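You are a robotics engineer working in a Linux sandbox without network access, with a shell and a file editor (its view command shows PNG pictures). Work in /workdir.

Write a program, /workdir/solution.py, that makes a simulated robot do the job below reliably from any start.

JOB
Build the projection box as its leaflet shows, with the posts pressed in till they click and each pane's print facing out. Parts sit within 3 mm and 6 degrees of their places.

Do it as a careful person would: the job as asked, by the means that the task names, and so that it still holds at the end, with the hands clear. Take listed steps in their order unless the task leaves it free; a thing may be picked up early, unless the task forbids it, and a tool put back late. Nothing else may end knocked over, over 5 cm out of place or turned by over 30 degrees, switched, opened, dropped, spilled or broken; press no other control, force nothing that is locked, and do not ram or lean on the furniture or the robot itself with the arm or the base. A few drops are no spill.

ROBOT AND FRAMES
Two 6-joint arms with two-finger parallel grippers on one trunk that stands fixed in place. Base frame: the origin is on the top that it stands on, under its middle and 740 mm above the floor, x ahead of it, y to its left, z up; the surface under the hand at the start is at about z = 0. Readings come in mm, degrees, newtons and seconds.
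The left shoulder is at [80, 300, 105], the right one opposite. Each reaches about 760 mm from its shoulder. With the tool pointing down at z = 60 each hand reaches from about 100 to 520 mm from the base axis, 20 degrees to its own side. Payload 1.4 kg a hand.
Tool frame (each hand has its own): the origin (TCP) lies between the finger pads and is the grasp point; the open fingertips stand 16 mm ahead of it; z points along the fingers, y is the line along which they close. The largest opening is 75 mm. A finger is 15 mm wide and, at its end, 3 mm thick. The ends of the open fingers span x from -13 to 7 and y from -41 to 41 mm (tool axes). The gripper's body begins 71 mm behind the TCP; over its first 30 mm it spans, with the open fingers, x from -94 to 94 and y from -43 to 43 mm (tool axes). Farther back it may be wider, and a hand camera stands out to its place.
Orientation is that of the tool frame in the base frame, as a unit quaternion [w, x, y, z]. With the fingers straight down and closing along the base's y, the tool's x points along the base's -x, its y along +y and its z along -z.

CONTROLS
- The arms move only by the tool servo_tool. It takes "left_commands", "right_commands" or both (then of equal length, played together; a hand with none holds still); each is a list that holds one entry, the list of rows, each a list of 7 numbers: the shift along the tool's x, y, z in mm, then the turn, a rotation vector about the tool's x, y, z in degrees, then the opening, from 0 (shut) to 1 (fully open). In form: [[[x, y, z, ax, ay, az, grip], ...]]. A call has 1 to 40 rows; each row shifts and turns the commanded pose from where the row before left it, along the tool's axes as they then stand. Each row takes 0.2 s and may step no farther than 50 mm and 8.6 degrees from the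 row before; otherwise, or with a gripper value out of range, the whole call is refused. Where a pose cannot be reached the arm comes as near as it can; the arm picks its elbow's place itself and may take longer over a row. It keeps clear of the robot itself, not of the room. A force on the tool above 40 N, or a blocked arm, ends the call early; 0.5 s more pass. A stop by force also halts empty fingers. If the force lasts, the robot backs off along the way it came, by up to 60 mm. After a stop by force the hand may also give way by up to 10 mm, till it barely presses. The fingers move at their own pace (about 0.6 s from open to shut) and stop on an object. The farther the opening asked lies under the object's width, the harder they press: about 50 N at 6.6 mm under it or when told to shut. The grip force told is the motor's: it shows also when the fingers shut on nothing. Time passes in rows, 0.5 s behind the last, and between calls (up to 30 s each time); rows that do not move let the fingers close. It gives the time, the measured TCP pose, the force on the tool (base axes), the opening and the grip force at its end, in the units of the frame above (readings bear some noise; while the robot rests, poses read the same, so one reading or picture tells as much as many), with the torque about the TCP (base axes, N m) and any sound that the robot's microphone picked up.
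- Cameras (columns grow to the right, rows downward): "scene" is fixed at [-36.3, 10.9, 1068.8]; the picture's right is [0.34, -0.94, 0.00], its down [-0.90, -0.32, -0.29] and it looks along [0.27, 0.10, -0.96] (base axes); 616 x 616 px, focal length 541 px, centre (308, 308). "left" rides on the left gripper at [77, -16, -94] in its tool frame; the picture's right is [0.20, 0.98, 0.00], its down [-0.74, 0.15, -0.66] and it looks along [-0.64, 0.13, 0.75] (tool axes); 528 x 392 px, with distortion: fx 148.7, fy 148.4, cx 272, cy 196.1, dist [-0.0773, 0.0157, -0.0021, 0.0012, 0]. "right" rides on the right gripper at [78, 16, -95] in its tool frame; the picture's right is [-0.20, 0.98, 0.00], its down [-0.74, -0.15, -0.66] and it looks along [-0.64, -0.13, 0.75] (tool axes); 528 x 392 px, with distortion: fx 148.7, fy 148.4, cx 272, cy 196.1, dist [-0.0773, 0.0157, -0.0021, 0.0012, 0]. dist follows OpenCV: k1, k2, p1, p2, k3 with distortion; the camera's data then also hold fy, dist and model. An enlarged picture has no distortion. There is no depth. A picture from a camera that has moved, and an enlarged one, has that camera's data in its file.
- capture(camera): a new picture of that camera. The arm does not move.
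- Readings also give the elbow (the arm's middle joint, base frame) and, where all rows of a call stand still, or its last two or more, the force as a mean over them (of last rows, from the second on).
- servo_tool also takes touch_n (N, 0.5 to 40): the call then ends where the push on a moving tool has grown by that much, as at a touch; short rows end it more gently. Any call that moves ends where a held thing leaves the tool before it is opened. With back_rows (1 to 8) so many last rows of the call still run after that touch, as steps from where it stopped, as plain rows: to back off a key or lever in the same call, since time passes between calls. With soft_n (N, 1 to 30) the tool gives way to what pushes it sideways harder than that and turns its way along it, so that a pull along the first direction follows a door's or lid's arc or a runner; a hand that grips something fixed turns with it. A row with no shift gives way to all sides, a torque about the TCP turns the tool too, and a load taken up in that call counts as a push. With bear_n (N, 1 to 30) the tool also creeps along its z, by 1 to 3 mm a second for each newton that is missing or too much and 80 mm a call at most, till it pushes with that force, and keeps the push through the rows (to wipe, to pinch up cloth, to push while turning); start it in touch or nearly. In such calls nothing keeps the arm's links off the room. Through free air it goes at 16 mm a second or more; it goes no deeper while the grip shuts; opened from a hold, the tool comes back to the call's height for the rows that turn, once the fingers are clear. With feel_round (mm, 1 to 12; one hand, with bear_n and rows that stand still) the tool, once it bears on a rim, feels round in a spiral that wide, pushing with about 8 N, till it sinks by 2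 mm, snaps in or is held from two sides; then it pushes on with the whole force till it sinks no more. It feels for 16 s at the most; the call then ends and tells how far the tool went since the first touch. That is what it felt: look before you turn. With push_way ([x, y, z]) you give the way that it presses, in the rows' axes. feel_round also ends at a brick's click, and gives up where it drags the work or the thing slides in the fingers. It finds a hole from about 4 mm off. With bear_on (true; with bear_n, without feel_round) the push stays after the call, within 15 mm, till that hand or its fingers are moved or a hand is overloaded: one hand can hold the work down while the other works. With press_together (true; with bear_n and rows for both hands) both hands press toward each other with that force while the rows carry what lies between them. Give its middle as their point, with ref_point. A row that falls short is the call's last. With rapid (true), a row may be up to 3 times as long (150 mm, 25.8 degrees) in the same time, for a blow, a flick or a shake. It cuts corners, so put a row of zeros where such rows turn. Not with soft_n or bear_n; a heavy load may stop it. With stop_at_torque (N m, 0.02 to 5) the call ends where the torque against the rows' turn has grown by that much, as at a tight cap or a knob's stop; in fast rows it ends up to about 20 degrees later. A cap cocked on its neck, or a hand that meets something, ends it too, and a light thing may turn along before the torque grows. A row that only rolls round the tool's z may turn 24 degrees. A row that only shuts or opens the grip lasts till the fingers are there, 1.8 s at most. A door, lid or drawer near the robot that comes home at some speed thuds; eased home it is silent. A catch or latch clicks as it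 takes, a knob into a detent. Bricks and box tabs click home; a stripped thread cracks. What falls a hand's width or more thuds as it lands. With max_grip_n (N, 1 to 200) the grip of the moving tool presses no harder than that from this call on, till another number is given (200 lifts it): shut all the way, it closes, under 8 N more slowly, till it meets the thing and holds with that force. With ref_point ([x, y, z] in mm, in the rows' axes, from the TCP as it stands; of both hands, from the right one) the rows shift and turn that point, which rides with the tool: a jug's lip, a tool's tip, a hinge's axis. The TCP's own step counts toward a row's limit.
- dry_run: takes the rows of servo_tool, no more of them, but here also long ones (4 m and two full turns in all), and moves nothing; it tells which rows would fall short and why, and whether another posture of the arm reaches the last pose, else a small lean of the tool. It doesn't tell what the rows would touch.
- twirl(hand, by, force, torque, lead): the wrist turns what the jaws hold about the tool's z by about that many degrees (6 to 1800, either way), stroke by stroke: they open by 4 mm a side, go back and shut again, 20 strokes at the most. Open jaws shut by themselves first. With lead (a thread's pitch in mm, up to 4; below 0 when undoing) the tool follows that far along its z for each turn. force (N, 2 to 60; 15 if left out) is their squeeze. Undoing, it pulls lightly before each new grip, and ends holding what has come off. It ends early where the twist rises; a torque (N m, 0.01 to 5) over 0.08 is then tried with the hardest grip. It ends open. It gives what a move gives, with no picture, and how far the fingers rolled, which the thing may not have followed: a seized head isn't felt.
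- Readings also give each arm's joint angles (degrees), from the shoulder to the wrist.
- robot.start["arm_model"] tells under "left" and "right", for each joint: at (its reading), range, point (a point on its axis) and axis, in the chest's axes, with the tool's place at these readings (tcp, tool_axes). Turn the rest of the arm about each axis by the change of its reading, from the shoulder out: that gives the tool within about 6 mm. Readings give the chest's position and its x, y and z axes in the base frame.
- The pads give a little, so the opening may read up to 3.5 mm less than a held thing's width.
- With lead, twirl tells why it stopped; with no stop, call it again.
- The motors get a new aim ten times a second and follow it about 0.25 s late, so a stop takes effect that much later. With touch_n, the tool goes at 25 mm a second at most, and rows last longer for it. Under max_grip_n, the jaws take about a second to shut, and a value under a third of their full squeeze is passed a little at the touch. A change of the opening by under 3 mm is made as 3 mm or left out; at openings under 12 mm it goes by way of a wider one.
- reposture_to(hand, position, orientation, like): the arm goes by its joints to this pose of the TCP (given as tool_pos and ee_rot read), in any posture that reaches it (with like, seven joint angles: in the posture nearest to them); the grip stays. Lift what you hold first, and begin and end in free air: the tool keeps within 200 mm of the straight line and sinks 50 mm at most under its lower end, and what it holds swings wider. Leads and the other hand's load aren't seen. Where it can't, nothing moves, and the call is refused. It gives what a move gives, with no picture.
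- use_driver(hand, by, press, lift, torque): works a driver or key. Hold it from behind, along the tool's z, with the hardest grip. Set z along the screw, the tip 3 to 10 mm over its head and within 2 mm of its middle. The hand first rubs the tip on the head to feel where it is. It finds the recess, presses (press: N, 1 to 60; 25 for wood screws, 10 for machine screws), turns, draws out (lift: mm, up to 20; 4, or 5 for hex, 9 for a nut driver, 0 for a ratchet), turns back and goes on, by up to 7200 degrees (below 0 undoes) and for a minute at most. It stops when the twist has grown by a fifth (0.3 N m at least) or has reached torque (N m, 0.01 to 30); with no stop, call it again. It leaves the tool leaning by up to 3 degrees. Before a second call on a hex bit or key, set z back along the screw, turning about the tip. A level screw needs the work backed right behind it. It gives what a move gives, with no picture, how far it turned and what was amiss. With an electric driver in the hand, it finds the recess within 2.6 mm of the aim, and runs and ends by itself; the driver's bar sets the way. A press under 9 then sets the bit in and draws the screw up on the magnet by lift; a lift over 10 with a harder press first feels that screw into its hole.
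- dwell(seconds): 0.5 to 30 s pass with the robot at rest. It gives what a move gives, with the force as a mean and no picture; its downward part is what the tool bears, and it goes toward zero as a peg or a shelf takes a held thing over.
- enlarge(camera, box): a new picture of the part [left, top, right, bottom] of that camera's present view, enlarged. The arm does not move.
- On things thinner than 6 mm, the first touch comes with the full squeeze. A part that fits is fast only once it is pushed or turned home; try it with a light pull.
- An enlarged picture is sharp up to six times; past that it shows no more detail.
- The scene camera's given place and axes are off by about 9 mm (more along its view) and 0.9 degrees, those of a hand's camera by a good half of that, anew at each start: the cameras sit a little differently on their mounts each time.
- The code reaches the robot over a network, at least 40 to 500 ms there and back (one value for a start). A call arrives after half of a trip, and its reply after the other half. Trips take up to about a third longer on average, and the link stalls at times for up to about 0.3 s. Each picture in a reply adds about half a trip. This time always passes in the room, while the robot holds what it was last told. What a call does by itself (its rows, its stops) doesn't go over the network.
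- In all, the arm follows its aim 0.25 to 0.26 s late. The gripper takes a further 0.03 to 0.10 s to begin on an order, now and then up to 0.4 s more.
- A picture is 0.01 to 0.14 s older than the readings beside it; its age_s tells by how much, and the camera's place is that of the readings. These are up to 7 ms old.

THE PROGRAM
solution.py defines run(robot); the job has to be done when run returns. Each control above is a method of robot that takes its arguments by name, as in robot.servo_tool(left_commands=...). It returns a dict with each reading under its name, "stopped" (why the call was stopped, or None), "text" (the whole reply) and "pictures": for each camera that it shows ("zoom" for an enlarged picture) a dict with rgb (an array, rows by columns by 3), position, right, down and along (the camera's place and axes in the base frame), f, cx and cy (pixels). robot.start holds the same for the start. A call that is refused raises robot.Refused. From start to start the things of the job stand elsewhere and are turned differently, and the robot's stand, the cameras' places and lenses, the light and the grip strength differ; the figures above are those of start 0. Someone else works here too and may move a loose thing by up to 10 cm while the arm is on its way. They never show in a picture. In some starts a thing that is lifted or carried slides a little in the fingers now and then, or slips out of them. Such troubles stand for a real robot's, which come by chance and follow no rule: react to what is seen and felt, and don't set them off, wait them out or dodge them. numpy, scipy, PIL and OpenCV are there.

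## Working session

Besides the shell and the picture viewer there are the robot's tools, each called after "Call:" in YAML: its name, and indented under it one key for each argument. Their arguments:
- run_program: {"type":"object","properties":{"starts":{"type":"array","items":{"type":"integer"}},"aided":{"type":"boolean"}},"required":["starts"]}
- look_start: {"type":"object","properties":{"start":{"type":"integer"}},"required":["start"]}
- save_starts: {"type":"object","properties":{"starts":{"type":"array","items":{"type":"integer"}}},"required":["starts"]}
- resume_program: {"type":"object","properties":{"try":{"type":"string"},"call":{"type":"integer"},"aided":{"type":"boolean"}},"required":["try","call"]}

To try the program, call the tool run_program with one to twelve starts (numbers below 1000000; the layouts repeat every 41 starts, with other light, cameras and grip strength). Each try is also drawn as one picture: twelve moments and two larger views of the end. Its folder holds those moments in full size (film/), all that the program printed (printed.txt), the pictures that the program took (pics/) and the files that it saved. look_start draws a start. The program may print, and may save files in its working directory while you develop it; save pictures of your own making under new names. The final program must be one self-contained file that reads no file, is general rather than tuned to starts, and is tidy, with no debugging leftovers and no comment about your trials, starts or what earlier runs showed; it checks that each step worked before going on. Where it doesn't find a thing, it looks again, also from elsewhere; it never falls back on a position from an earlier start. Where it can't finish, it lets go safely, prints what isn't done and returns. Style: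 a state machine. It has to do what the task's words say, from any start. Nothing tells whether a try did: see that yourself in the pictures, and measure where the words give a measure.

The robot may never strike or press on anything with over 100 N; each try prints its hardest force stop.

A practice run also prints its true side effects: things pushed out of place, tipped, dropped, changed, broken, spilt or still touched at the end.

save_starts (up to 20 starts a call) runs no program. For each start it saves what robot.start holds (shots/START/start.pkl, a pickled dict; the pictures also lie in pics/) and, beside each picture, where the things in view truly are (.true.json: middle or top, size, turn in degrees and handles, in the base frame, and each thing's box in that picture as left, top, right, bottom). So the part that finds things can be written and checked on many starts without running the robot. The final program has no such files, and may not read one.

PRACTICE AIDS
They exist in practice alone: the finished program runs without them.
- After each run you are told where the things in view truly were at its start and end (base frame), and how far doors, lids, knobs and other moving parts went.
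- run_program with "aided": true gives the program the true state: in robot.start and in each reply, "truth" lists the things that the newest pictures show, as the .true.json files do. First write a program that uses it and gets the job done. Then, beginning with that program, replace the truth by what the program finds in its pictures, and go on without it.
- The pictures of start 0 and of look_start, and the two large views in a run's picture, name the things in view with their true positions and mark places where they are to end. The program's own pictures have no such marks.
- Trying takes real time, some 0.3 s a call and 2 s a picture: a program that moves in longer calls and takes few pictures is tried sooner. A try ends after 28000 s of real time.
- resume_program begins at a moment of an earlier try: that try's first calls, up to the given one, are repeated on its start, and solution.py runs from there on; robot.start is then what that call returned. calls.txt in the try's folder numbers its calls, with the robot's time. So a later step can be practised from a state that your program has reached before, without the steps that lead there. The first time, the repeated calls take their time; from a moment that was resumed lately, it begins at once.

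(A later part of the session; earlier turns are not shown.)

```bash
cd /workdir && wc -l src/*.py && cat src/a_geometry.py src/b_vision.py
```

```text
   184 src/a_geometry.py
   295 src/b_vision.py
   170 src/c_kinematics.py
   213 src/d_arm.py
   137 src/e_space.py
   203 src/f_shapes.py
   254 src/g_cell.py
   127 src/h_find.py
   145 src/h_plan.py
   136 src/i_hands.py
   177 src/j_mount.py
   218 src/m_job.py
  2259 total
import itertools

import cv2
import numpy as np
from scipy.optimize import least_squares
from scipy.spatial.transform import Rotation

# ----------------------------------------------------------------------------- rigid motions
# Poses are 4 x 4 matrices in mm; a twist is a shift (mm) and a rotation vector (degrees).

EX, EY, EZ = np.eye(3)
DEG = np.pi / 180
DOWN = np.diag([-1.0, 1.0, -1.0])


def rot(v):
    return Rotation.from_rotvec(np.asarray(v, float) * DEG).as_matrix()


def rotvec(R):
    return Rotation.from_matrix(R).as_rotvec() / DEG


def about(axis, angle):
    """Rotation (or stack of rotations) about the coordinate axis 0, 1 or 2."""
    angle = np.asarray(angle, float) * DEG
    i, j = (axis + 1) % 3, (axis + 2) % 3
    R = np.zeros(angle.shape + (3, 3))
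    R[..., axis, axis] = 1
    R[..., i, i] = R[..., j, j] = np.cos(angle)
    R[..., j, i] = np.sin(angle)
    R[..., i, j] = -np.sin(angle)
    return R


def pose(p=(0, 0, 0), R=np.eye(3)):
    p, R = np.asarray(p, float), np.asarray(R, float)
    T = np.zeros(np.broadcast_shapes(p.shape[:-1], R.shape[:-2]) + (4, 4))
    T[..., :3, :3], T[..., :3, 3], T[..., 3, 3] = R, p, 1
    return T


def flat(x, y, z, yaw):
    return pose((x, y, z), about(2, yaw))


def inv(T):
    R = np.swapaxes(T[..., :3, :3], -1, -2)
    return pose(-(R @ T[..., :3, 3:])[..., 0], R)


def apply(T, X):
    return np.asarray(X, float) @ np.swapaxes(T[..., :3, :3], -1, -2) + (T[..., None, :3, 3] if T.ndim > 2 else T[:3, 3])


def step(twist):
    twist = np.asarray(twist, float)
    return pose(twist[..., :3], rot(twist[..., 3:]))


def twist(T):
    return np.concatenate([T[..., :3, 3], rotvec(T[..., :3, :3])], -1)


def offset(A, B):
    """Shift and turn from A to B, in the axes that both are given in."""
    return np.r_[B[:3, 3] - A[:3, 3], rotvec(B[:3, :3] @ A[:3, :3].T)]


def moved(T, shift=(0, 0, 0), turn=(0, 0, 0)):
    return pose(T[..., :3, 3] + shift, rot(turn) @ T[..., :3, :3])


def raised(T, height):
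    return moved(T, (0, 0, height))


def between(A, B, n):
    """n poses on the straight way from A to B, B included."""
    d = offset(A, B) * (np.arange(1, n + 1) / n)[:, None]
    return pose(A[:3, 3] + d[:, :3], rot(d[:, 3:]) @ A[:3, :3])


def adjoint(T):
    """Carries a small twist in T's own frame over to the frame that T is given in."""
    R, A = T[:3, :3], np.zeros((6, 6))
    A[:3, :3] = A[3:, 3:] = R
    A[:3, 3:] = np.cross(T[:3, 3], R.T).T * DEG
    return A


def spread(*sigmas):
    """Covariance of a twist from six standard deviations, or from one for shifts and one for turns."""
    return np.diag(np.square(np.repeat(sigmas, 6 // len(sigmas)).astype(float)))


def carry(cov, T):
    A = adjoint(T)
    return A @ cov @ A.T


def fuse(A, cov_a, B, cov_b):
    """Two estimates of a pose made one."""
    gain = cov_a @ np.linalg.inv(cov_a + cov_b)
    return A @ step(gain @ twist(inv(A) @ B)), cov_a - gain @ cov_a


def wrap(angle, period=360):
    return (angle + period / 2) % period - period / 2


def yaw_of(T):
    return np.arctan2(T[1, 0] - T[0, 1], T[0, 0] + T[1, 1]) / DEG


def tilt_of(T):
    return np.arccos(np.clip(T[2, 2], -1, 1)) / DEG


def norm(v):
    return np.linalg.norm(v, axis=-1)


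def unit(v):
    return v / np.maximum(norm(v), 1e-9)[..., None]


class Boxes:
    """A set of oriented boxes."""

    def __init__(self, frames=(), halves=()):
        self.frames = np.array(frames, float).reshape(-1, 4, 4)
        self.halves = np.array(halves, float).reshape(-1, 3)

    @staticmethod
    def spanning(*corners):
        lo, hi = np.array(corners, float).reshape(-1, 2, 3).transpose(1, 0, 2)
        return Boxes(pose((lo + hi) / 2), abs(hi - lo) / 2)

    def __add__(self, other):
        return Boxes(np.r_[self.frames, other.frames], np.r_[self.halves, other.halves])

    def at(self, T):
        return Boxes(T @ self.frames, self.halves)

    def grown(self, margin):
        return Boxes(self.frames, np.maximum(self.halves + margin, 0.01))

    def corners(self):
        signs = np.array(list(itertools.product((-1, 1), repeat=3)))
        return apply(self.frames, signs * self.halves[:, None]).reshape(-1, 3)

    def skin(self, pitch):
        """Points on the boxes' faces, at most pitch apart."""
        points = []
        for frame, half in zip(self.frames, self.halves):
            axes = [np.linspace(-h, h, int(np.ceil(2 * h / pitch)) + 1) for h in half]
            grid = np.stack(np.meshgrid(*axes), -1).reshape(-1, 3)
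            points.append(apply(frame, grid[(abs(grid) > half - 1e-6).any(1)]))
        return np.concatenate(points)

    def distance(self, X):
        """Signed distance of each point to the nearest box."""
        X = np.asarray(X, np.float32)
        best = np.full(X.shape[:-1], 999, np.float32)
        for frame, half in zip(self.frames.astype(np.float32), self.halves.astype(np.float32)):
            d = abs((X - frame[:3, 3]) @ frame[:3, :3]) - half
            out = np.maximum(d, 0)
            outside = np.sqrt(out[..., 0] ** 2 + out[..., 1] ** 2 + out[..., 2] ** 2)
            inside = np.minimum(np.maximum(np.maximum(d[..., 0], d[..., 1]), d[..., 2]), 0)
            best = np.minimum(best, outside + inside)
        return best

    def hit(self, eye, X, near, far):
        """Which of the rays from the eye through X meet a box between these fractions of the way."""
        if not len(self.frames):
            return np.zeros(len(X), bool)
        back = inv(self.frames)
        origin = apply(back, eye[None])
        ray = apply(back, X) - origin
        ray[abs(ray) < 1e-9] = 1e-9
        a, b = (-self.halves[:, None] - origin) / ray, (self.halves[:, None] - origin) / ray
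        enter, leave = np.minimum(a, b).max(-1), np.maximum(a, b).min(-1)
        return (np.maximum(enter, near) < np.minimum(leave, far)).any(0)


# ----------------------------------------------------------------------------- pictures and edge models

# An edge's kind: weights on log red, green and blue that come out near 1 for "inside less outside".
DARK, BRIGHT, ORANGE, GREEN, BLUE, YELLOW, PALE_GREEN, PALE_BLUE, PALE_YELLOW, CREASE, STROKE = range(11)
GREY = np.ones(3) / 3
EDGE_WEIGHTS = np.array([-GREY / 0.25, GREY / 0.15, [3.3, -2.0, -1.3], [-3.3, 4.0, -0.7], [-3.3, 0, 3.3], [1.7, 1.7, -3.4],
                         [-6, 9, -3], [-8, 0, 8], [3.5, 3.5, -7], GREY / 0.10, GREY / 0.15], np.float32)
GAMMA = 1.5
RANDOM = np.random.default_rng(0)


class Picture:
    """A picture without lens distortion."""

    def __init__(self, data):
        self.f = np.array([data["f"], data.get("fy", data["f"])], float)
        self.centre = np.array([data["cx"], data["cy"]]) - 0.5
        self.rgb = np.ascontiguousarray(data["rgb"])
        if data.get("dist") is not None:
            K = np.array([[self.f[0], 0, self.centre[0]], [0, self.f[1], self.centre[1]], [0, 0, 1]])
            self.rgb = cv2.undistort(self.rgb, K, np.array(data["dist"], float))
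        self.size = np.array(self.rgb.shape[1::-1])
        self.blurred = {}

    def log(self, sigma):
        if sigma not in self.blurred:
            self.blurred[sigma] = np.log(cv2.GaussianBlur(self.rgb.astype(np.float32), (0, 0), sigma) + 18)
        return self.blurred[sigma]

    def tint(self, kind):
        """How much each pixel has of a colour, from 0 to 1."""
        r, g, b = np.moveaxis(self.log(0.8), -1, 0)
        grey, yellow = (r + g + b) / 3, np.minimum(r, g) - b
        return np.clip({ORANGE: (r - g - 0.25) / 0.3, BLUE: (b - np.maximum(r, g) - 0.16) / 0.25,
                        GREEN: (g - np.maximum(r, b) - 0.12) / 0.25, YELLOW: (yellow - 0.45) / 0.4,
                        PALE_YELLOW: (yellow - 0.1 - 2 * np.maximum(r - g - 0.1, 0)) / 0.2,
                        DARK: (np.percentile(grey, 65) - grey - 0.55) / 0.5,
                        BRIGHT: (grey - np.median(grey) + 0.1 - 2 * np.maximum(b - r - 0.1, 0)) / 0.3}[kind], 0, 1)

    def uncovered(self, boxes):
        """1 where a pixel's ray passes all these boxes of the camera's frame, else 0."""
        mask = np.ones(self.rgb.shape[:2], np.uint8)
        for corners in boxes.corners().reshape(-1, 8, 3):
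            if corners[:, 2].min() > 1:
                cv2.fillConvexPoly(mask, cv2.convexHull(np.clip(self.project(corners), -9999, 9999).astype(np.int32)), 0)
        return mask

    def project(self, X):
        return self.centre + self.f * X[..., :2] / np.maximum(X[..., 2:], 1)

    def rays(self, uv):
        uv = np.asarray(uv, float)
        return unit(np.concatenate([(uv - self.centre) / self.f, np.ones(uv.shape[:-1] + (1,))], -1))

    def holds(self, uv, margin):
        return ((uv > margin) & (uv < self.size - 1 - margin)).all(-1)

    def read(self, uv, sigma):
        grid = uv.astype(np.float32).reshape(-1, uv.shape[-2], 2)
        return cv2.remap(self.log(sigma), grid, None, cv2.INTER_LINEAR, borderMode=cv2.BORDER_REPLICATE).reshape(uv.shape[:-1] + (3,))


class Model:
    """The edges by which a thing is recognised, as points a millimetre apart, and the solids that hide them."""

    def __init__(self):
        self.rows = np.zeros((0, 17))
        self.opaque = Boxes()
        self.rounds = []

    @staticmethod
    def _rows(P, tangent, inward, faces, kind, crease):
        return np.column_stack([P] + [np.broadcast_to(v, P.shape) for v in (tangent, inward, *faces)]
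                               + [np.full(len(P), kind), np.full(len(P), crease)])

    @staticmethod
    def _line(a, b, inward, faces, kind, crease):
        a, b = np.array(a, float), np.array(b, float)
        n = max(int(norm(b - a)), 2)
        return Model._rows(a + (np.arange(1, n) / n)[:, None] * (b - a), unit(b - a), inward, faces, kind, crease)

    def line(self, a, b, inward, kind, face=(0, 0, 0)):
        """A mark on a face; one without a face shows from both sides."""
        self.rows = np.r_[self.rows, self._line(a, b, inward, (face, face), kind, kind)]

    def outline(self, corners, kind, face=(0, 0, 0), trim=0.0):
        corners = np.array(corners, float)
        for a, b in zip(corners, np.roll(corners, -1, 0)):
            along = unit(b - a)
            inward = corners.mean(0) - a
            self.line(a + trim * along, b - trim * along, unit(inward - inward @ along * along), kind, face)

    def rectangle(self, x, y, z, kind, face=(0, 0, 0), trim=0.0):
        self.outline([(x[0], y[0], z), (x[1], y[0], z), (x[1], y[1], z), (x[0], y[1], z)], kind, face, trim)

    def circle(self, centre, radius, kind, face=(0, 0, 0), wall=0, crease=None):
        """A circle round z; with a wall, the rim of a cylinder; a negative wall puts the inside outside."""
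        angle = np.linspace(0, 2 * np.pi, int(2 * np.pi * radius), endpoint=False)
        out = np.column_stack([np.cos(angle), np.sin(angle), 0 * angle])
        inward = -out - face if wall > 0 else out if wall < 0 else -out
        rows = self._rows(centre + radius * out, np.cross(EZ, out), inward, (face, out if wall > 0 else face),
                          kind, kind if crease is None else crease)
        self.rows = np.r_[self.rows, rows]

    def edge(self, a, b, faces, kind, crease=CREASE):
        """A solid's edge between two faces: of that kind against the background, a crease where both faces show."""
        self.rows = np.r_[self.rows, self._line(a, b, -np.add(*faces), faces, kind, crease)]

    def box(self, lo, hi, kind, crease=CREASE, skip=lambda a, b: False, opaque=True):
        ends = np.array([lo, hi], float)
        for axis, i, j in itertools.product(range(3), (0, 1), (0, 1)):
            u, v = (axis + 1) % 3, (axis + 2) % 3
            a, b = ends.copy()
            a[u] = b[u] = ends[i, u]
            a[v] = b[v] = ends[j, v]
            if not skip(a, b):
                self.edge(a, b, ((2 * i - 1) * np.eye(3)[u], (2 * j - 1) * np.eye(3)[v]), kind, crease)
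        if opaque:
            self.opaque += Boxes.spanning(lo, hi)

    def cylinder(self, x, y, z, radius, kind):
        """The wall of a cylinder along z."""
        self.rounds.append((np.array([x, y, 0.0]), z, radius, kind))
        half = (radius * np.cos(np.pi / 8), radius * np.sin(np.pi / 8), (z[1] - z[0]) / 2)
        self.opaque += Boxes([flat(x, y, np.mean(z), a) for a in (0, 45, 90, 135)], [half] * 4)

    def join(self, other, T):
        """Adds another model that stands upright at T."""
        turned = (other.rows[:, 3:15].reshape(-1, 4, 3) @ T[:3, :3].T).reshape(-1, 12)
        self.rows = np.r_[self.rows, np.column_stack([apply(T, other.rows[:, :3]), turned, other.rows[:, 15:]])]
        self.rounds += [(apply(T, centre), *rest) for centre, *rest in other.rounds]
        self.opaque += other.opaque.at(T)

    def visible(self, eye, blockers=None):
        """Points, tangents, inward directions and kinds of the edges that show from the eye."""
        rows = [self.rows]
        for centre, z, radius, kind in self.rounds:
            away = (eye - centre) * (1, 1, 0)
            if norm(away) > 1.05 * radius:
                for side in (-1, 1):
                    out = about(2, side * np.arccos(radius / norm(away)) / DEG) @ unit(away)
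                    foot = centre + radius * out
                    rows.append(self._line(foot + z[0] * EZ, foot + z[1] * EZ, -out, (unit(away), -unit(away)), kind, CREASE))
        rows = np.concatenate(rows)
        sight = unit(eye - rows[:, :3])
        facing = np.column_stack([(rows[:, k:k + 3] * sight).sum(1) for k in (9, 12)])
        marks = (rows[:, 9:12] == rows[:, 12:15]).all(1)
        kinds = np.where(facing.min(1) > 0, rows[:, 16], rows[:, 15]).astype(int)
        keep = ((facing.max(1) > 0.03) | ~rows[:, 9:15].any(1)) & (kinds >= 0)
        rows, kinds, marks = rows[keep], kinds[keep], marks[keep]
        P, solid = rows[:, :3], self.opaque.grown(-0.15)
        beyond = P - 0.6 * unit(rows[:, 6:9])
        kinds[~marks & (solid + (blockers or Boxes())).hit(eye, beyond, 1.0, 9.0) & (kinds != DARK)] = CREASE
        keep = ~solid.hit(eye, P, 0.0, 1 - 0.8 / norm(eye))
        if blockers is not None:
            keep &= ~blockers.hit(eye, P, 0.0, 1 - 2.0 / norm(eye))
        return P[keep], rows[keep, 3:6], rows[keep, 6:9], kinds[keep]


class Edges:
    """A model's visible edges in one picture, thinned to a given spacing in pixels."""

    def __init__(self, visible, picture, X, spacing, margin=3):
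        P, tangent, inward, kinds = visible
        centre = apply(X, P)
        uv = picture.project(centre)
        along = picture.project(apply(X, P + tangent)) - uv
        inside = picture.holds(uv, margin) & (centre[:, 2] > 15)
        count = np.floor(np.cumsum(np.minimum(norm(along), spacing) * inside) / spacing)
        keep = np.diff(count, prepend=0) > 0
        normal = unit(along[keep] @ np.array([[0, 1], [-1, 0]]))
        toward = picture.project(apply(X, P[keep] + inward[keep])) - uv[keep]
        self.normal = normal * np.where((normal * toward).sum(1) < 0, -1, 1)[:, None]
        self.P, self.uv, self.kinds, self.picture = P[keep], uv[keep], kinds[keep], picture

    def strengths(self, X, sigma):
        """How strongly the blurred picture shows each edge, for a stack of poses."""
        uv = self.picture.project(apply(X, self.P))
        gap = self.normal * (1.0 + sigma)
        jump = ((self.picture.read(uv + gap, sigma) - self.picture.read(uv - gap, sigma)) * EDGE_WEIGHTS[self.kinds]).sum(-1)
        jump = np.where(self.kinds == CREASE, 0.5 * abs(jump), jump) * (self.kinds != STROKE)
        return np.tanh(jump) * self.picture.holds(uv, 0)

    def peaks(self, reach):
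        """Offsets along the normal and strengths of the three best edges in the picture near each point."""
        s = np.arange(-reach - 3, reach + 3.1, 0.5)
        side = self.normal @ np.array([[0, 1], [-1, 0]])
        line = self.uv[:, None] + s[:, None] * self.normal[:, None]
        colour = sum(self.picture.read(line + k * side[:, None], 0.7) for k in (-1.5, 0, 1.5)) / 3
        level = (colour * EDGE_WEIGHTS[self.kinds][:, None]).sum(-1)
        jump = level[:, 7:-3] - level[:, 3:-7]
        jump = np.where((self.kinds == CREASE)[:, None], abs(jump), jump)
        dip = np.minimum(level[:, 10:], level[:, :-10]) * 0.5 + (level[:, 10:] + level[:, :-10]) * 0.25 - level[:, 5:-5]
        response = np.where((self.kinds == STROKE)[:, None], dip, jump)
        a, b, c = response[:, :-2], response[:, 1:-1], response[:, 2:]
        height = np.where((b > a) & (b >= c) & (b > 0.25), b, 0)
        best = np.argsort(-np.tanh(height) * (1 - 0.5 * abs(s[6:-6]) / reach), 1)[:, :3]
        strengths = np.tanh(np.take_along_axis(height, best, 1))
        # The exact place comes from plain brightness, since the logarithm shifts an edge toward its darker side.
        rows, near = np.arange(len(best))[:, None, None], best[..., None] + np.arange(2, 11)
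        light = np.exp(GAMMA * colour)
        rise = light[rows, near + 2] - light[rows, near - 2]
        slope = (rise * rise[:, :, 4:5]).sum(-1)
        slope = np.where((self.kinds == STROKE)[:, None, None], np.pad(response, ((0, 0), (5, 5)))[rows, near], slope)
        k = 2 + slope[..., 2:7].argmax(-1)[..., None]
        a, b, c = (np.take_along_axis(slope, k + d, -1)[..., 0] for d in (-1, 0, 1))
        return s[best + 2 + k[..., 0]] + 0.25 * np.clip((c - a) / np.maximum(2 * b - a - c, 1e-6), -1, 1), strengths

    def errors(self, X):
        """How far each point has moved along its normal at pose X, and how that changes with a twist."""
        C = apply(X, self.P)
        n = self.normal * self.picture.f
        slope = np.column_stack([n, -(n * C[:, :2]).sum(1) / C[:, 2]]) / C[:, 2:] @ X[:3, :3]
        moved_by = ((self.picture.project(C) - self.uv) * self.normal).sum(1)
        return moved_by, np.column_stack([slope, np.cross(self.P, slope) * DEG])


class Fit:
    """A pose in the camera's frame, its covariance, the number of edge points in view and the share of them found."""

    def __init__(self, X, cov, count, share, doubt):
        self.X, self.cov, self.count, self.share, self.doubt = X, cov, count, share, doubt
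        self.score = share * min(count / 60, 1) ** 0.5 - 0.004 * doubt

    def error(self):
        """The covariance with what the edges' residuals do not tell: above all, distance is less sure."""
        ray = np.r_[inv(self.X)[:3, 3], 0, 0, 0]
        return 3 * self.cov + spread(0.2, 0.25) + np.outer(ray, ray) * 0.007 ** 2


def refine(model, pictures, X, prior, cov, blockers, reaches):
    """Pulls the model's edges onto the pictures' edges."""
    pull = np.linalg.inv(cov)
    information, count, share = pull, 0, 0.0
    for reach in reaches:
        visible = model.visible(inv(X)[:3, 3], blockers and blockers.at(inv(X)))
        sets = [e for e in (Edges(visible, p, X, 4.0 if reach < 5 else 6.0) for p in pictures) if len(e.P)]
        if not sets:
            return Fit(X, cov, 0, 0.0, 0.0)
        places, strengths = (np.concatenate(v) for v in zip(*(e.peaks(reach) for e in sets)))
        for sigma in np.maximum(reach * np.array([0.55, 0.4, 0.3, 0.25]), 0.7):
            moved_by, J = (np.concatenate(v) for v in zip(*(e.errors(X) for e in sets)))
            gaps = places - moved_by[:, None]
            votes = strengths ** 2 * np.exp(-0.5 * (gaps / sigma) ** 2)
            total = votes.sum(1)
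            gap = (votes * gaps).sum(1) / np.maximum(total, 1e-9)
            weight = total / (total + 0.15) / max(1.2, 0.6 * sigma) ** 2
            information = pull + J.T @ (J * weight[:, None])
            X = X @ step(np.linalg.solve(information, J.T @ (weight * gap) - pull @ twist(inv(prior) @ X)))
        count, share = len(gap), float(((abs(gaps) < 1.3) & (strengths > 0.3)).any(1).mean())
    away = twist(inv(prior) @ X)
    return Fit(X, np.linalg.inv(information), count, share, away @ pull @ away)


def search(model, picture, prior, cov, blockers, keep, tries):
    """The few most promising poses round a prior, by sampling ever closer round the best so far."""
    edges = Edges(model.visible(inv(prior)[:3, 3], blockers and blockers.at(inv(prior))), picture, prior, 4.0, -40)
    if len(edges.P) < 8:
        return []
    pick = np.linspace(0, len(edges.P) - 1, min(len(edges.P), 110)).astype(int)
    edges.P, edges.uv, edges.normal, edges.kinds = edges.P[pick], edges.uv[pick], edges.normal[pick], edges.kinds[pick]
    root = np.linalg.cholesky(cov)
    J = edges.errors(prior)[1] @ root
    effects, axes = np.linalg.eigh(J.T @ J / len(J))
    effects = np.sqrt(np.maximum(effects, 1e-9))
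    if effects[-1] < 1.5:
        return [(1.0, prior)]
    seeds, scale = np.zeros((1, 6)), np.full(6, 1.2)
    for sigma in [s for s in (9, 5, 3) if s < 0.5 * effects[-1]] + [1.5]:
        z = np.r_[seeds, seeds[RANDOM.integers(len(seeds), size=tries)] + (RANDOM.normal(size=(tries, 6)) * scale) @ axes.T]
        scores = edges.strengths(prior @ step(z @ root.T), sigma).mean(1) - 0.004 * (z ** 2).sum(1)
        order = np.argsort(-scores)[:tries // 25]
        seeds, scores, scale = z[order], scores[order], np.minimum(0.6 * sigma / effects, 0.6)
    chosen = []
    for k, seed in enumerate(seeds):
        if len(chosen) < keep and all(norm((seed - seeds[c]) @ axes * effects) > 3 for c in chosen):
            chosen.append(k)
    return [(scores[k], prior @ step(root @ seeds[k])) for k in chosen]


def fit(model, pictures, priors, cov, blockers=None, keep=4, tries=1200):
    """The best fit near any of the priors; the first picture is the widest. All poses are in the camera's frame."""
    def rough(X, prior):
        return refine(model, pictures[:1], X, prior, cov, blockers, (7, 4, 2.5)), prior

    starts = [(score, X, prior) for prior in priors for score, X in search(model, pictures[0], prior, cov, blockers, keep, tries)]
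    starts = sorted(starts, key=lambda s: -s[0])[:keep + len(priors) // 3]
    fits = [rough(X, prior) for _, X, prior in starts + [(0.0, priors[0], priors[0])] * (len(priors) == 1 or not starts)]
    best, prior = max(fits, key=lambda r: r[0].score)
    if best.share < 0.93:
        fits += [rough(X, prior) for _, X in search(model, pictures[0], best.X, cov / 4, blockers, keep, tries)]
        best, prior = max(fits, key=lambda r: r[0].score)
    return refine(model, pictures, best.X, prior, cov, blockers, (5, 3, 2.5) if len(pictures) > 1 else (2.5,))
```

View /workdir/tmp/v.png

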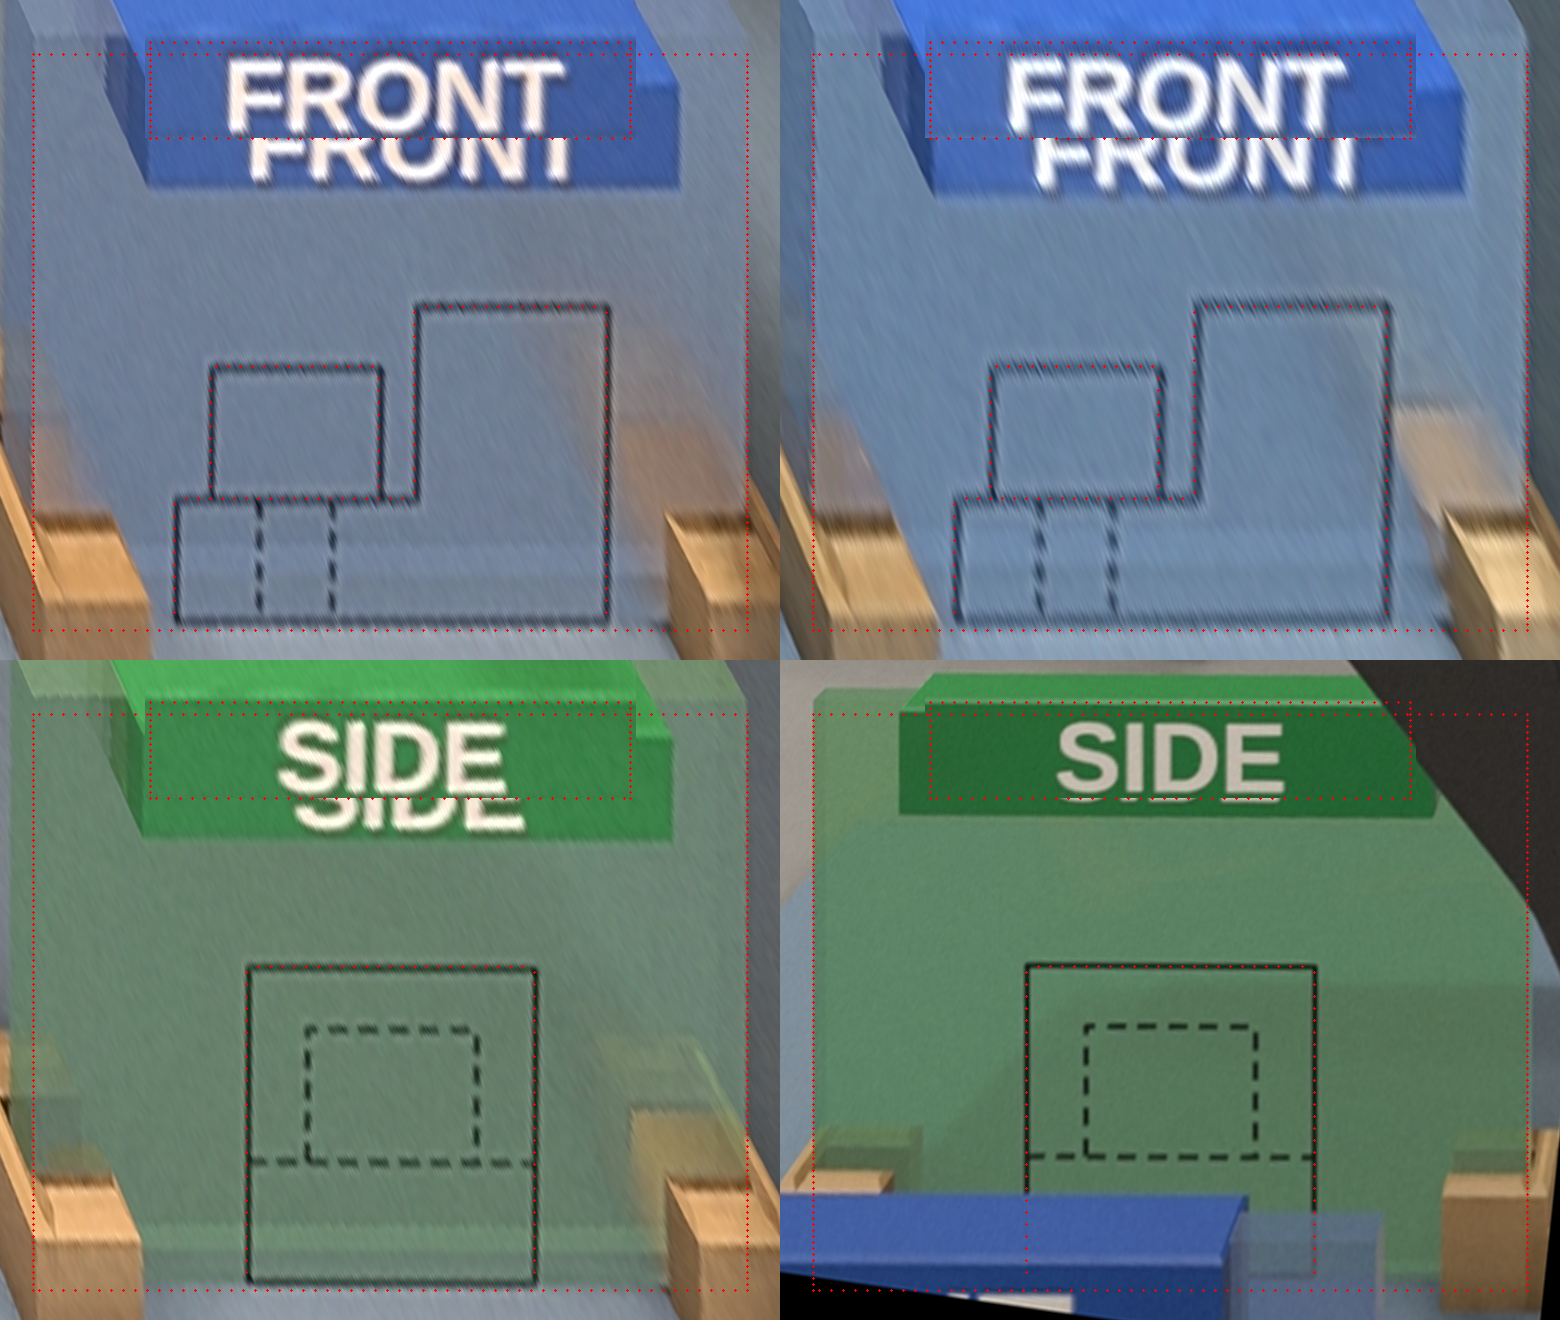

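```bash
cd /workdir && cat src/c_kinematics.py src/d_arm.py
```

```text
# ----------------------------------------------------------------------------- the arms' kinematics

SIDES = {"left": 1, "right": -1}
LIMITS = np.array([[-148, 173], [-88, 118], [2, 175], [-88, 88], [2, 178], [-118, 118]], float)
UPPER_ARM, FOREARM, WRIST, HAND = np.array([[0, 0, 264], [245, 0, 60], [0, 0, -74], [44, 0, 166.3]])
SHOULDER = 20 * EX


def foot_of(side):
    return np.array([60.0, 300.0 * side, 105.0])


def chain(side, q, stretch=np.zeros(4)):
    """The tool's pose and the places of shoulder, elbow, wrist and the wrist's centre, for (a stack of) joint angles."""
    def link(R, v, more=0.0):
        return (R @ v) * (1 + np.asarray(more)[..., None] / norm(v))

    q = np.moveaxis(np.asarray(q, float), -1, 0)
    stretch = np.moveaxis(stretch, -1, 0)
    R1 = about(2, -side * q[0])
    R4 = R1 @ about(1, q[1] + q[2] + q[3] - 180)
    R = R4 @ about(0, side * (q[4] - 90)) @ about(2, side * q[5]) @ DOWN
    shoulder = foot_of(side) + link(R1, SHOULDER)
    elbow = shoulder + link(R1 @ about(1, q[1]), UPPER_ARM, stretch[0])
    wrist = elbow + link(R1 @ about(1, q[1] + q[2] - 90), FOREARM, stretch[1])
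    centre = wrist + link(R4, WRIST, stretch[2])
    return pose(centre + link(R, HAND, stretch[3]), R), np.stack([shoulder, elbow, wrist, centre], -2)


def forward(side, q):
    return chain(side, q)[0]


def inverse(side, T):
    """Joint angles with the elbow up for (a stack of) tool poses; NaN where out of reach."""
    R = T[..., :3, :3]
    centre = T[..., :3, 3] - R @ HAND - foot_of(side)
    swing = np.arctan2(centre[..., 1], centre[..., 0]) / DEG
    M = about(2, -swing) @ R @ DOWN
    sway = np.arcsin(np.clip(-M[..., 1, 2], -1, 1)) / DEG
    pitch = np.arctan2(M[..., 0, 2], M[..., 2, 2])
    roll = np.arctan2(M[..., 1, 0], M[..., 1, 1]) / DEG
    x = norm(centre[..., :2]) - SHOULDER[0] - WRIST[2] * np.sin(pitch)
    z = centre[..., 2] - WRIST[2] * np.cos(pitch)
    a, b = norm(UPPER_ARM), norm(FOREARM)
    cosine = (x * x + z * z - a * a - b * b) / (2 * a * b)
    bend = np.arccos(np.where(abs(cosine) <= 1, cosine, np.nan))
    lean = (np.arctan2(x, z) - np.arctan2(b * np.sin(bend), a + b * cosine)) / DEG
    elbow = (bend + np.arctan2(FOREARM[2], FOREARM[0])) / DEG
    return np.stack([-side * swing, lean, elbow, wrap(pitch / DEG - lean - elbow + 180), 90 + side * sway, side * roll], -1)


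def room(q):
    """Degrees to the nearest joint limit."""
    return np.nan_to_num(np.minimum(q - LIMITS[:, 0], LIMITS[:, 1] - q).min(-1), nan=-999)


def jacobian(side, q):
    """The tool's twist, in its own frame, per degree of each joint."""
    return twist(inv(forward(side, q)) @ forward(side, q + 0.01 * np.eye(6))).T / 0.01


def gravity(side, q):
    """The torques (N m) that the arm's own weight puts on its joints, roughly."""
    T, points = chain(side, q)
    shoulder, elbow, wrist, centre = np.moveaxis(points, -2, 0)
    masses = [((shoulder + elbow) / 2, 1.3), ((elbow + wrist) / 2, 1.0), ((wrist + centre) / 2, 0.4),
              (centre + T[..., :3, :3] @ (10, 0, 60), 0.9)]
    across = about(2, -side * q[..., 0])[..., 1]
    axes = [(shoulder, across, 0), (elbow, across, 1), (wrist, across, 2),
            (centre, side * np.cross(across, unit(wrist - centre)), 3), (centre, -side * T[..., :3, 2], 3)]
    torques = [sum((np.cross(c - p, -0.00981 * m * EZ) * axis).sum(-1) for c, m in masses[k:]) for p, axis, k in axes]
    return np.stack([0 * torques[0]] + torques, -1)


class Calibration:
    """Learns from sightings of the base where the hands and their cameras truly are for given readings."""

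    # Per arm: joint zeros, sag per N m, backlash, gear error, the foot's pose, the camera's mount, link lengths.
    MEAN = np.r_[np.zeros(6), 0, 0.08, 0.08, 0.35, 0.5, 0.3, -0.17, -0.06, -0.02, -0.03, -0.06, -0.07, np.zeros(22)]
    SIGMA = np.r_[2.5, 1.5, 1.5, 3.5, 2.5, 4.0, 0.01, 0.06, 0.12, 0.15, 0.4, 0.6, np.full(6, 0.05), np.full(6, 0.3),
                  2, 2, 2, 0.4, 0.8, 0.5, 4, 4, 8, 0.4, 0.4, 0.4, 1.5, 1.5, 1.0, 1.0]
    N = len(MEAN)

    def __init__(self, mounts):
        self.mounts = mounts
        self.forget()

    def forget(self):
        self.values = {side: self.MEAN.copy() for side in self.mounts}
        self.covs = {side: np.diag(self.SIGMA ** 2) for side in self.mounts}
        self.sightings = []
        self.places = []

    def tool(self, side, q, push=0.0, values=None):
        """The true tool pose for readings q; push is the way in which each motor last drove."""
        v = self.values[side] if values is None else values
        q = np.asarray(q, float)
        true = q + v[..., :6] + v[..., 6:12] * gravity(side, q) + v[..., 12:18] * push \
            + v[..., 18:24] * (q - (0, 0, 90, 45, 90, 0)) / 60
        foot = pose(foot_of(side))
        return foot @ step(v[..., 24:30]) @ inv(foot) @ chain(side, true, v[..., 36:])[0]

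    def mount(self, side, values=None):
        return self.mounts[side] @ step((self.values[side] if values is None else values)[..., 30:36])

    def readings(self, side, T, push=0.0, rounds=3):
        """The readings at which the tool is truly at T."""
        wanted = inverse(side, T)
        q = wanted - self.values[side][:6]
        for _ in range(rounds):
            good = np.isfinite(q).all(-1, keepdims=True)
            q = np.where(good, q + wanted - inverse(side, self.tool(side, np.where(good, q, 90.0), push)), np.nan)
        return q

    def _cameras(self, side, q, push):
        """The camera's poses, and their twists per parameter."""
        values = self.values[side] + np.r_[np.zeros((1, self.N)), np.diag(self.SIGMA) * 1e-3]
        C = self.tool(side, q[:, None], push[:, None], values) @ self.mount(side, values)
        J = twist((inv(C[:, :1]) @ C[:, 1:]).reshape(-1, 4, 4)).reshape(len(q), self.N, 6)
        return C[:, 0], np.swapaxes(J, 1, 2) / (self.SIGMA * 1e-3)

    def doubt(self, side, q):
        """Covariance of the camera's pose, in its own frame."""
        J = self._cameras(side, q[None], np.zeros((1, 6)))[1][0]
        return J @ self.covs[side] @ J.T + carry(spread(0.8, 0.25), inv(self.mounts[side]))

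    def new_place(self, B):
        """The base stands somewhere new from here on."""
        self.places.append(np.array([B[0, 3], B[1, 3], yaw_of(B)]))

    def base(self):
        x, y, yaw = self.places[-1]
        return flat(x, y, 0, yaw)

    def learn(self, side, q, push, found):
        """Adds a fit of the base and solves for both arms and all places of the base together."""
        self.sightings.append((side, q, push, found.X, found.cov, len(self.places) - 1))
        first = {s: k * self.N for k, s in enumerate(self.values)}
        size = 2 * self.N + 3 * len(self.places)
        for _ in range(4):
            H, g = np.eye(size) * 1e-6, np.zeros(size)
            for s, k in first.items():
                own = slice(k, k + self.N)
                H[own, own] += np.diag(self.SIGMA ** -2.0)
                g[own] += (self.MEAN - self.values[s]) / self.SIGMA ** 2
                mine = [m for m in self.sightings if m[0] == s]
                cameras = zip(*self._cameras(s, *(np.array([m[i] for m in mine]) for i in (1, 2)))) if mine else ()
                for (_, _, _, X, cov, place), (C, JC) in zip(mine, cameras):
                    x, y, yaw = self.places[place]
                    B = flat(x, y, 0, yaw)
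                    error = twist(inv(B) @ C @ X)
                    J = np.zeros((6, size))
                    J[:, own] = -adjoint(inv(X)) @ JC
                    column = 2 * self.N + 3 * place
                    J[:3, column:column + 2], J[5, column + 2] = B[:2, :3].T, 1
                    W = np.linalg.inv(cov + carry(spread(0.5, 0.12), inv(self.mounts[s] @ X)))
                    W /= 1 + error @ W @ error / 40 * (len(mine) > 3)
                    H += J.T @ W @ J
                    g += J.T @ W @ error
            cov = np.linalg.inv(H)
            change = cov @ g
            for s, k in first.items():
                self.values[s] = self.values[s] + change[k:k + self.N]
                self.covs[s] = cov[k:k + self.N, k:k + self.N]
            self.places = list(np.array(self.places) + change[2 * self.N:].reshape(-1, 3))
            if abs(change).max() < 0.05:
                break


# ----------------------------------------------------------------------------- driving an arm

FRICTION_LAG = np.array([0.37, 0.85, 0.92, 0.90, 0.70, 0.60])
BREAKAWAY = np.array([0.35, 1.1, 1.05, 0.7, 0.6, 0.55])
STIFFNESS = np.array([80, 80, 80, 10, 10, 10]) * DEG
OPENING, SHUT = 75.0, 1.0


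class Trouble(Exception):
    """A step did not go as it should."""


def camera_pose(data):
    u, _, v = np.linalg.svd(np.array([data["right"], data["down"], data["along"]], float).T)
    return pose(data["position"], u @ v)


def read_pose(reply, name):
    w, x, y, z = reply[name + "_ee_rot"]
    return pose(reply[name + "_tool_pos"], Rotation.from_quat([x, y, z, w]).as_matrix())


def sinking(side, q, point):
    """How far a point of the tool's frame sinks (mm) per degree of each joint."""
    heights = forward(side, q[..., None, :] + np.r_[np.zeros((1, 6)), 0.01 * np.eye(6)])[..., 2, :]
    heights = (heights[..., :3] * point[..., None, :]).sum(-1) + heights[..., 3]
    return (heights[..., :1] - heights[..., 1:]) / 0.01


def pressing(side, q, point, force):
    """The aim at which the soft joints, held at q, push straight down at that point with that force."""
    rates = sinking(side, q, point)
    return q + rates * force / 1000 / DEG / STIFFNESS + np.tanh(rates) * FRICTION_LAG


class Eye:
    """A camera: the fixed one, or as part of an arm that of its hand."""

    def __init__(self, robot, name):
        self.robot, self.name, self.lens = robot, name, robot.start["pictures"][name]
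        self.mounted = camera_pose(self.lens)

    @property
    def camera(self):
        return self.mounted

    def doubt(self):
        return spread(6, 0.5)

    def shoot(self, points=np.zeros((0, 3)), margin=6):
        """A picture of the whole view, or one enlarged round these points of the camera's frame."""
        lens, points = self.lens, points[points[:, 2] > 0.35 * norm(points)]
        if not len(points):
            return Picture(self.robot.capture(camera=self.name)["pictures"][self.name])
        size = np.array(lens["rgb"].shape[1::-1])
        K = np.array([[lens["f"], 0, lens["cx"]], [0, lens.get("fy", lens["f"]), lens["cy"]], [0, 0, 1]], float)
        uv = cv2.projectPoints(points, np.zeros(3), np.zeros(3), K, np.array(lens.get("dist", np.zeros(5)), float))[0][:, 0]
        lo, hi = np.clip(uv.min(0) - margin, 0, size), np.clip(uv.max(0) + margin, 0, size)
        half = size * np.clip(((hi - lo) / size).max(), 1 / 6, 1) / 2
        middle = np.clip((lo + hi) / 2, half, size - half)
        box = [int(round(v)) for v in np.r_[middle - half, middle + half]]
        return Picture(self.robot.enlarge(camera=self.name, box=box)["pictures"]["zoom"])


class Arm(Eye):
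    """One arm, driven joint by joint. q is what its motors read, aim what they were last told."""

    def __init__(self, robot, name, calibration):
        super().__init__(robot, name)
        self.side, self.calibration = SIDES[name], calibration
        self.opening, self.push, self.breakaway = OPENING, np.zeros(6), np.tile(BREAKAWAY, (2, 1))
        self.load = self.hold = self.grasp = None
        self.clicked = False
        self.read(robot.start)
        self.aim = self.q.copy()

    def read(self, reply):
        """Takes the readings; the tool's pose refines the joint angles, which are rounded."""
        self.reply = reply
        q = np.array(reply[self.name + "_joint angles"], float)[[0, 1, 3, 4, 5, 6]]
        weight = np.repeat([20.0, 25.0], 3)
        A = np.r_[jacobian(self.side, q) * weight[:, None], np.eye(6) * 30]
        b = np.r_[twist(inv(forward(self.side, q)) @ read_pose(reply, self.name)) * weight, np.zeros(6)]
        self.q = q + np.linalg.lstsq(A, b, rcond=None)[0]
        self.width = reply[self.name + "_width"]
        self.clicked |= any(sound in reply["text"] for sound in ("snap", "click"))
        self.force = np.array(reply.get(self.name + "_mean force", reply[self.name + "_ft_force"]), float)

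    @property
    def tool(self):
        return self.calibration.tool(self.side, self.q, self.push)

    @property
    def mount(self):
        return self.calibration.mount(self.side)

    @property
    def camera(self):
        return self.tool @ self.mount

    def doubt(self):
        return self.calibration.doubt(self.side, self.q)

    def readings(self, T, push=0.0):
        return self.calibration.readings(self.side, T, push)

    def rows(self, aims):
        rows, here = [], forward(self.side, self.aim)
        for goal in forward(self.side, np.array(aims)):
            d = offset(here, goal)
            for there in between(here, goal, int(max(norm(d[:3]) / 48, norm(d[3:]) / 8.3)) + 1):
                rows.append([float(v) for v in twist(inv(here) @ there)] + [float(self.opening / OPENING)])
                here = there
        return rows

    def drive(self, aims, **options):
        """Sends the motors through these aims, 0.2 s each."""
        if not np.isfinite(aims).all():
            raise Trouble("a pose is out of reach")
        aims = np.clip(aims, LIMITS[:, 0] + 0.3, LIMITS[:, 1] - 0.3)
        rows = self.rows(aims)
        for k in range(0, len(rows), 40):
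            self.read(self.robot.servo_tool(**{self.name + "_commands": [rows[k:k + 40]]}, **options))
            reason = self.reply["stopped"] or (self.name + " hand out of reach" in self.reply["text"] and "a pose was not reached")
            if reason:
                self.aim = self.q.copy()
                self.anchor()
                raise Trouble(reason)
        self.aim = aims[-1]
        self.push = np.where(abs(self.aim - self.q) > 0.2, np.sign(self.aim - self.q), self.push)
        if self.load and self.width < SHUT:
            raise Trouble("the " + self.load.name + " has left the fingers")

    def anchor(self):
        """Makes the present pose the commanded one, which drifts in long moves and is unknown after a stop."""
        q, T = self.q, forward(self.side, self.q)
        x, y, z, w = Rotation.from_matrix(T[:3, :3]).as_quat().tolist()
        try:
            self.read(self.robot.reposture_to(hand=self.name, position=T[:3, 3].tolist(), orientation=[w, x, y, z],
                                              like=self.reply[self.name + "_joint angles"]))
            self.aim = q
        except self.robot.Refused:
            pass

    def follow(self, path, relax=True, **options):
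        """Leads each joint along a path by its friction's lag. Relaxed at the end, the arm does not creep."""
        aims, last = [], self.q
        lead = np.clip(self.aim - self.q, -1.6 * FRICTION_LAG, 1.6 * FRICTION_LAG)
        for q in path:
            way = np.sign(q - last) * (abs(q - last) > 0.15)
            lead = np.where((way != 0) & (way * lead < 0.5 * FRICTION_LAG), way * FRICTION_LAG, lead)
            last = np.where(way != 0, q, last)
            aims.append(q + lead)
        self.drive(aims + aims[-1:] + [path[-1] + 0.1 * lead] * (2 * relax), **options)
        if relax:
            self.push = np.sign(lead)

    def relax(self):
        self.drive([self.q + np.clip(self.aim - self.q, -0.25, 0.25)] * 2)

    def swing(self, corners, speed=1.0):
        """Goes by straight lines of the joints through these postures, slowing down at each."""
        path, last = [], self.q
        for q in np.reshape(corners, (-1, 6)):
            tools = forward(self.side, np.linspace(last, q, 5))[:, :3, 3]
            rows = max(abs(q - last).max() / 6, norm(np.diff(tools, axis=0)).sum() / 35) / speed
            t = np.linspace(0, 1, int(1.25 * rows) + 4)[1:]
            path.extend(last + (q - last) * (0.4 * t + 0.3 * (1 - np.cos(np.pi * t)))[:, None])
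            last = q
        self.follow(path)
        self.anchor()

    def glide(self, T, pace=6.0, relax=True, **options):
        """Moves the true tool straight to T, so many mm a row."""
        here = self.tool
        d = offset(here, T)
        path = self.readings(between(here, T, int(max(norm(d[:3]) / pace, norm(d[3:]) / (0.4 * pace))) + 1))
        self.follow(path, relax, **options)

    def settle(self, T, tolerance=1.5):
        """Takes out what friction has left of the way to T."""
        for _ in range(3):
            if norm(offset(self.tool, T)[:3]) < tolerance:
                break
            error, lag = self.readings(T, self.push) - self.q, self.aim - self.q
            lead = np.where(np.sign(error) * lag > 0.6 * FRICTION_LAG, np.clip(lag, -2, 2), np.sign(error) * 0.7 * FRICTION_LAG)
            self.drive([self.q + np.where(abs(error) > 0.1, lead + 0.8 * error, np.clip(lag, -0.3, 0.3))] * 2)

    def nudge(self, change):
        """Moves some joints by fractions of a degree with a pulse, while friction holds the others."""
        way, size, q = np.sign(change), abs(change), self.q
        brief = (size < 0.5) & (BREAKAWAY < 1)
        gain, entry = np.where(brief, 0.4, 0.85), ((way > 0).astype(int), np.arange(6))
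        pulse, rest = q + way * (self.breakaway[entry] + size / gain), q + change
        self.drive([pulse] + [np.where(brief, rest, pulse)] * 2 + [rest])
        self.breakaway[entry] += np.clip(0.5 * (size - way * (self.q - q)) / gain, -0.3, 0.3) * (way != 0)
        self.push = np.where(way * (self.q - q) > 0.2, way, self.push)

    def lean(self, angle):
        """Turns the shoulder alone, which moves the tool on a known arc."""
        turn = np.eye(6)[1] * np.sign(angle)
        self.drive(self.q + turn * np.r_[np.linspace(1.2, abs(angle) + FRICTION_LAG[1], 4), [abs(angle) + FRICTION_LAG[1]]][:, None])

    def press(self, point, force):
        """Pushes straight down at a point of the tool's frame."""
        aim = pressing(self.side, self.q, point, force)
        self.drive(np.r_[np.linspace(self.aim, aim, 4)[1:], [aim, aim]])

    def fingers(self, opening):
        self.opening = opening
        self.drive([self.q + np.clip(self.aim - self.q, -0.25, 0.25)] * 4)
```

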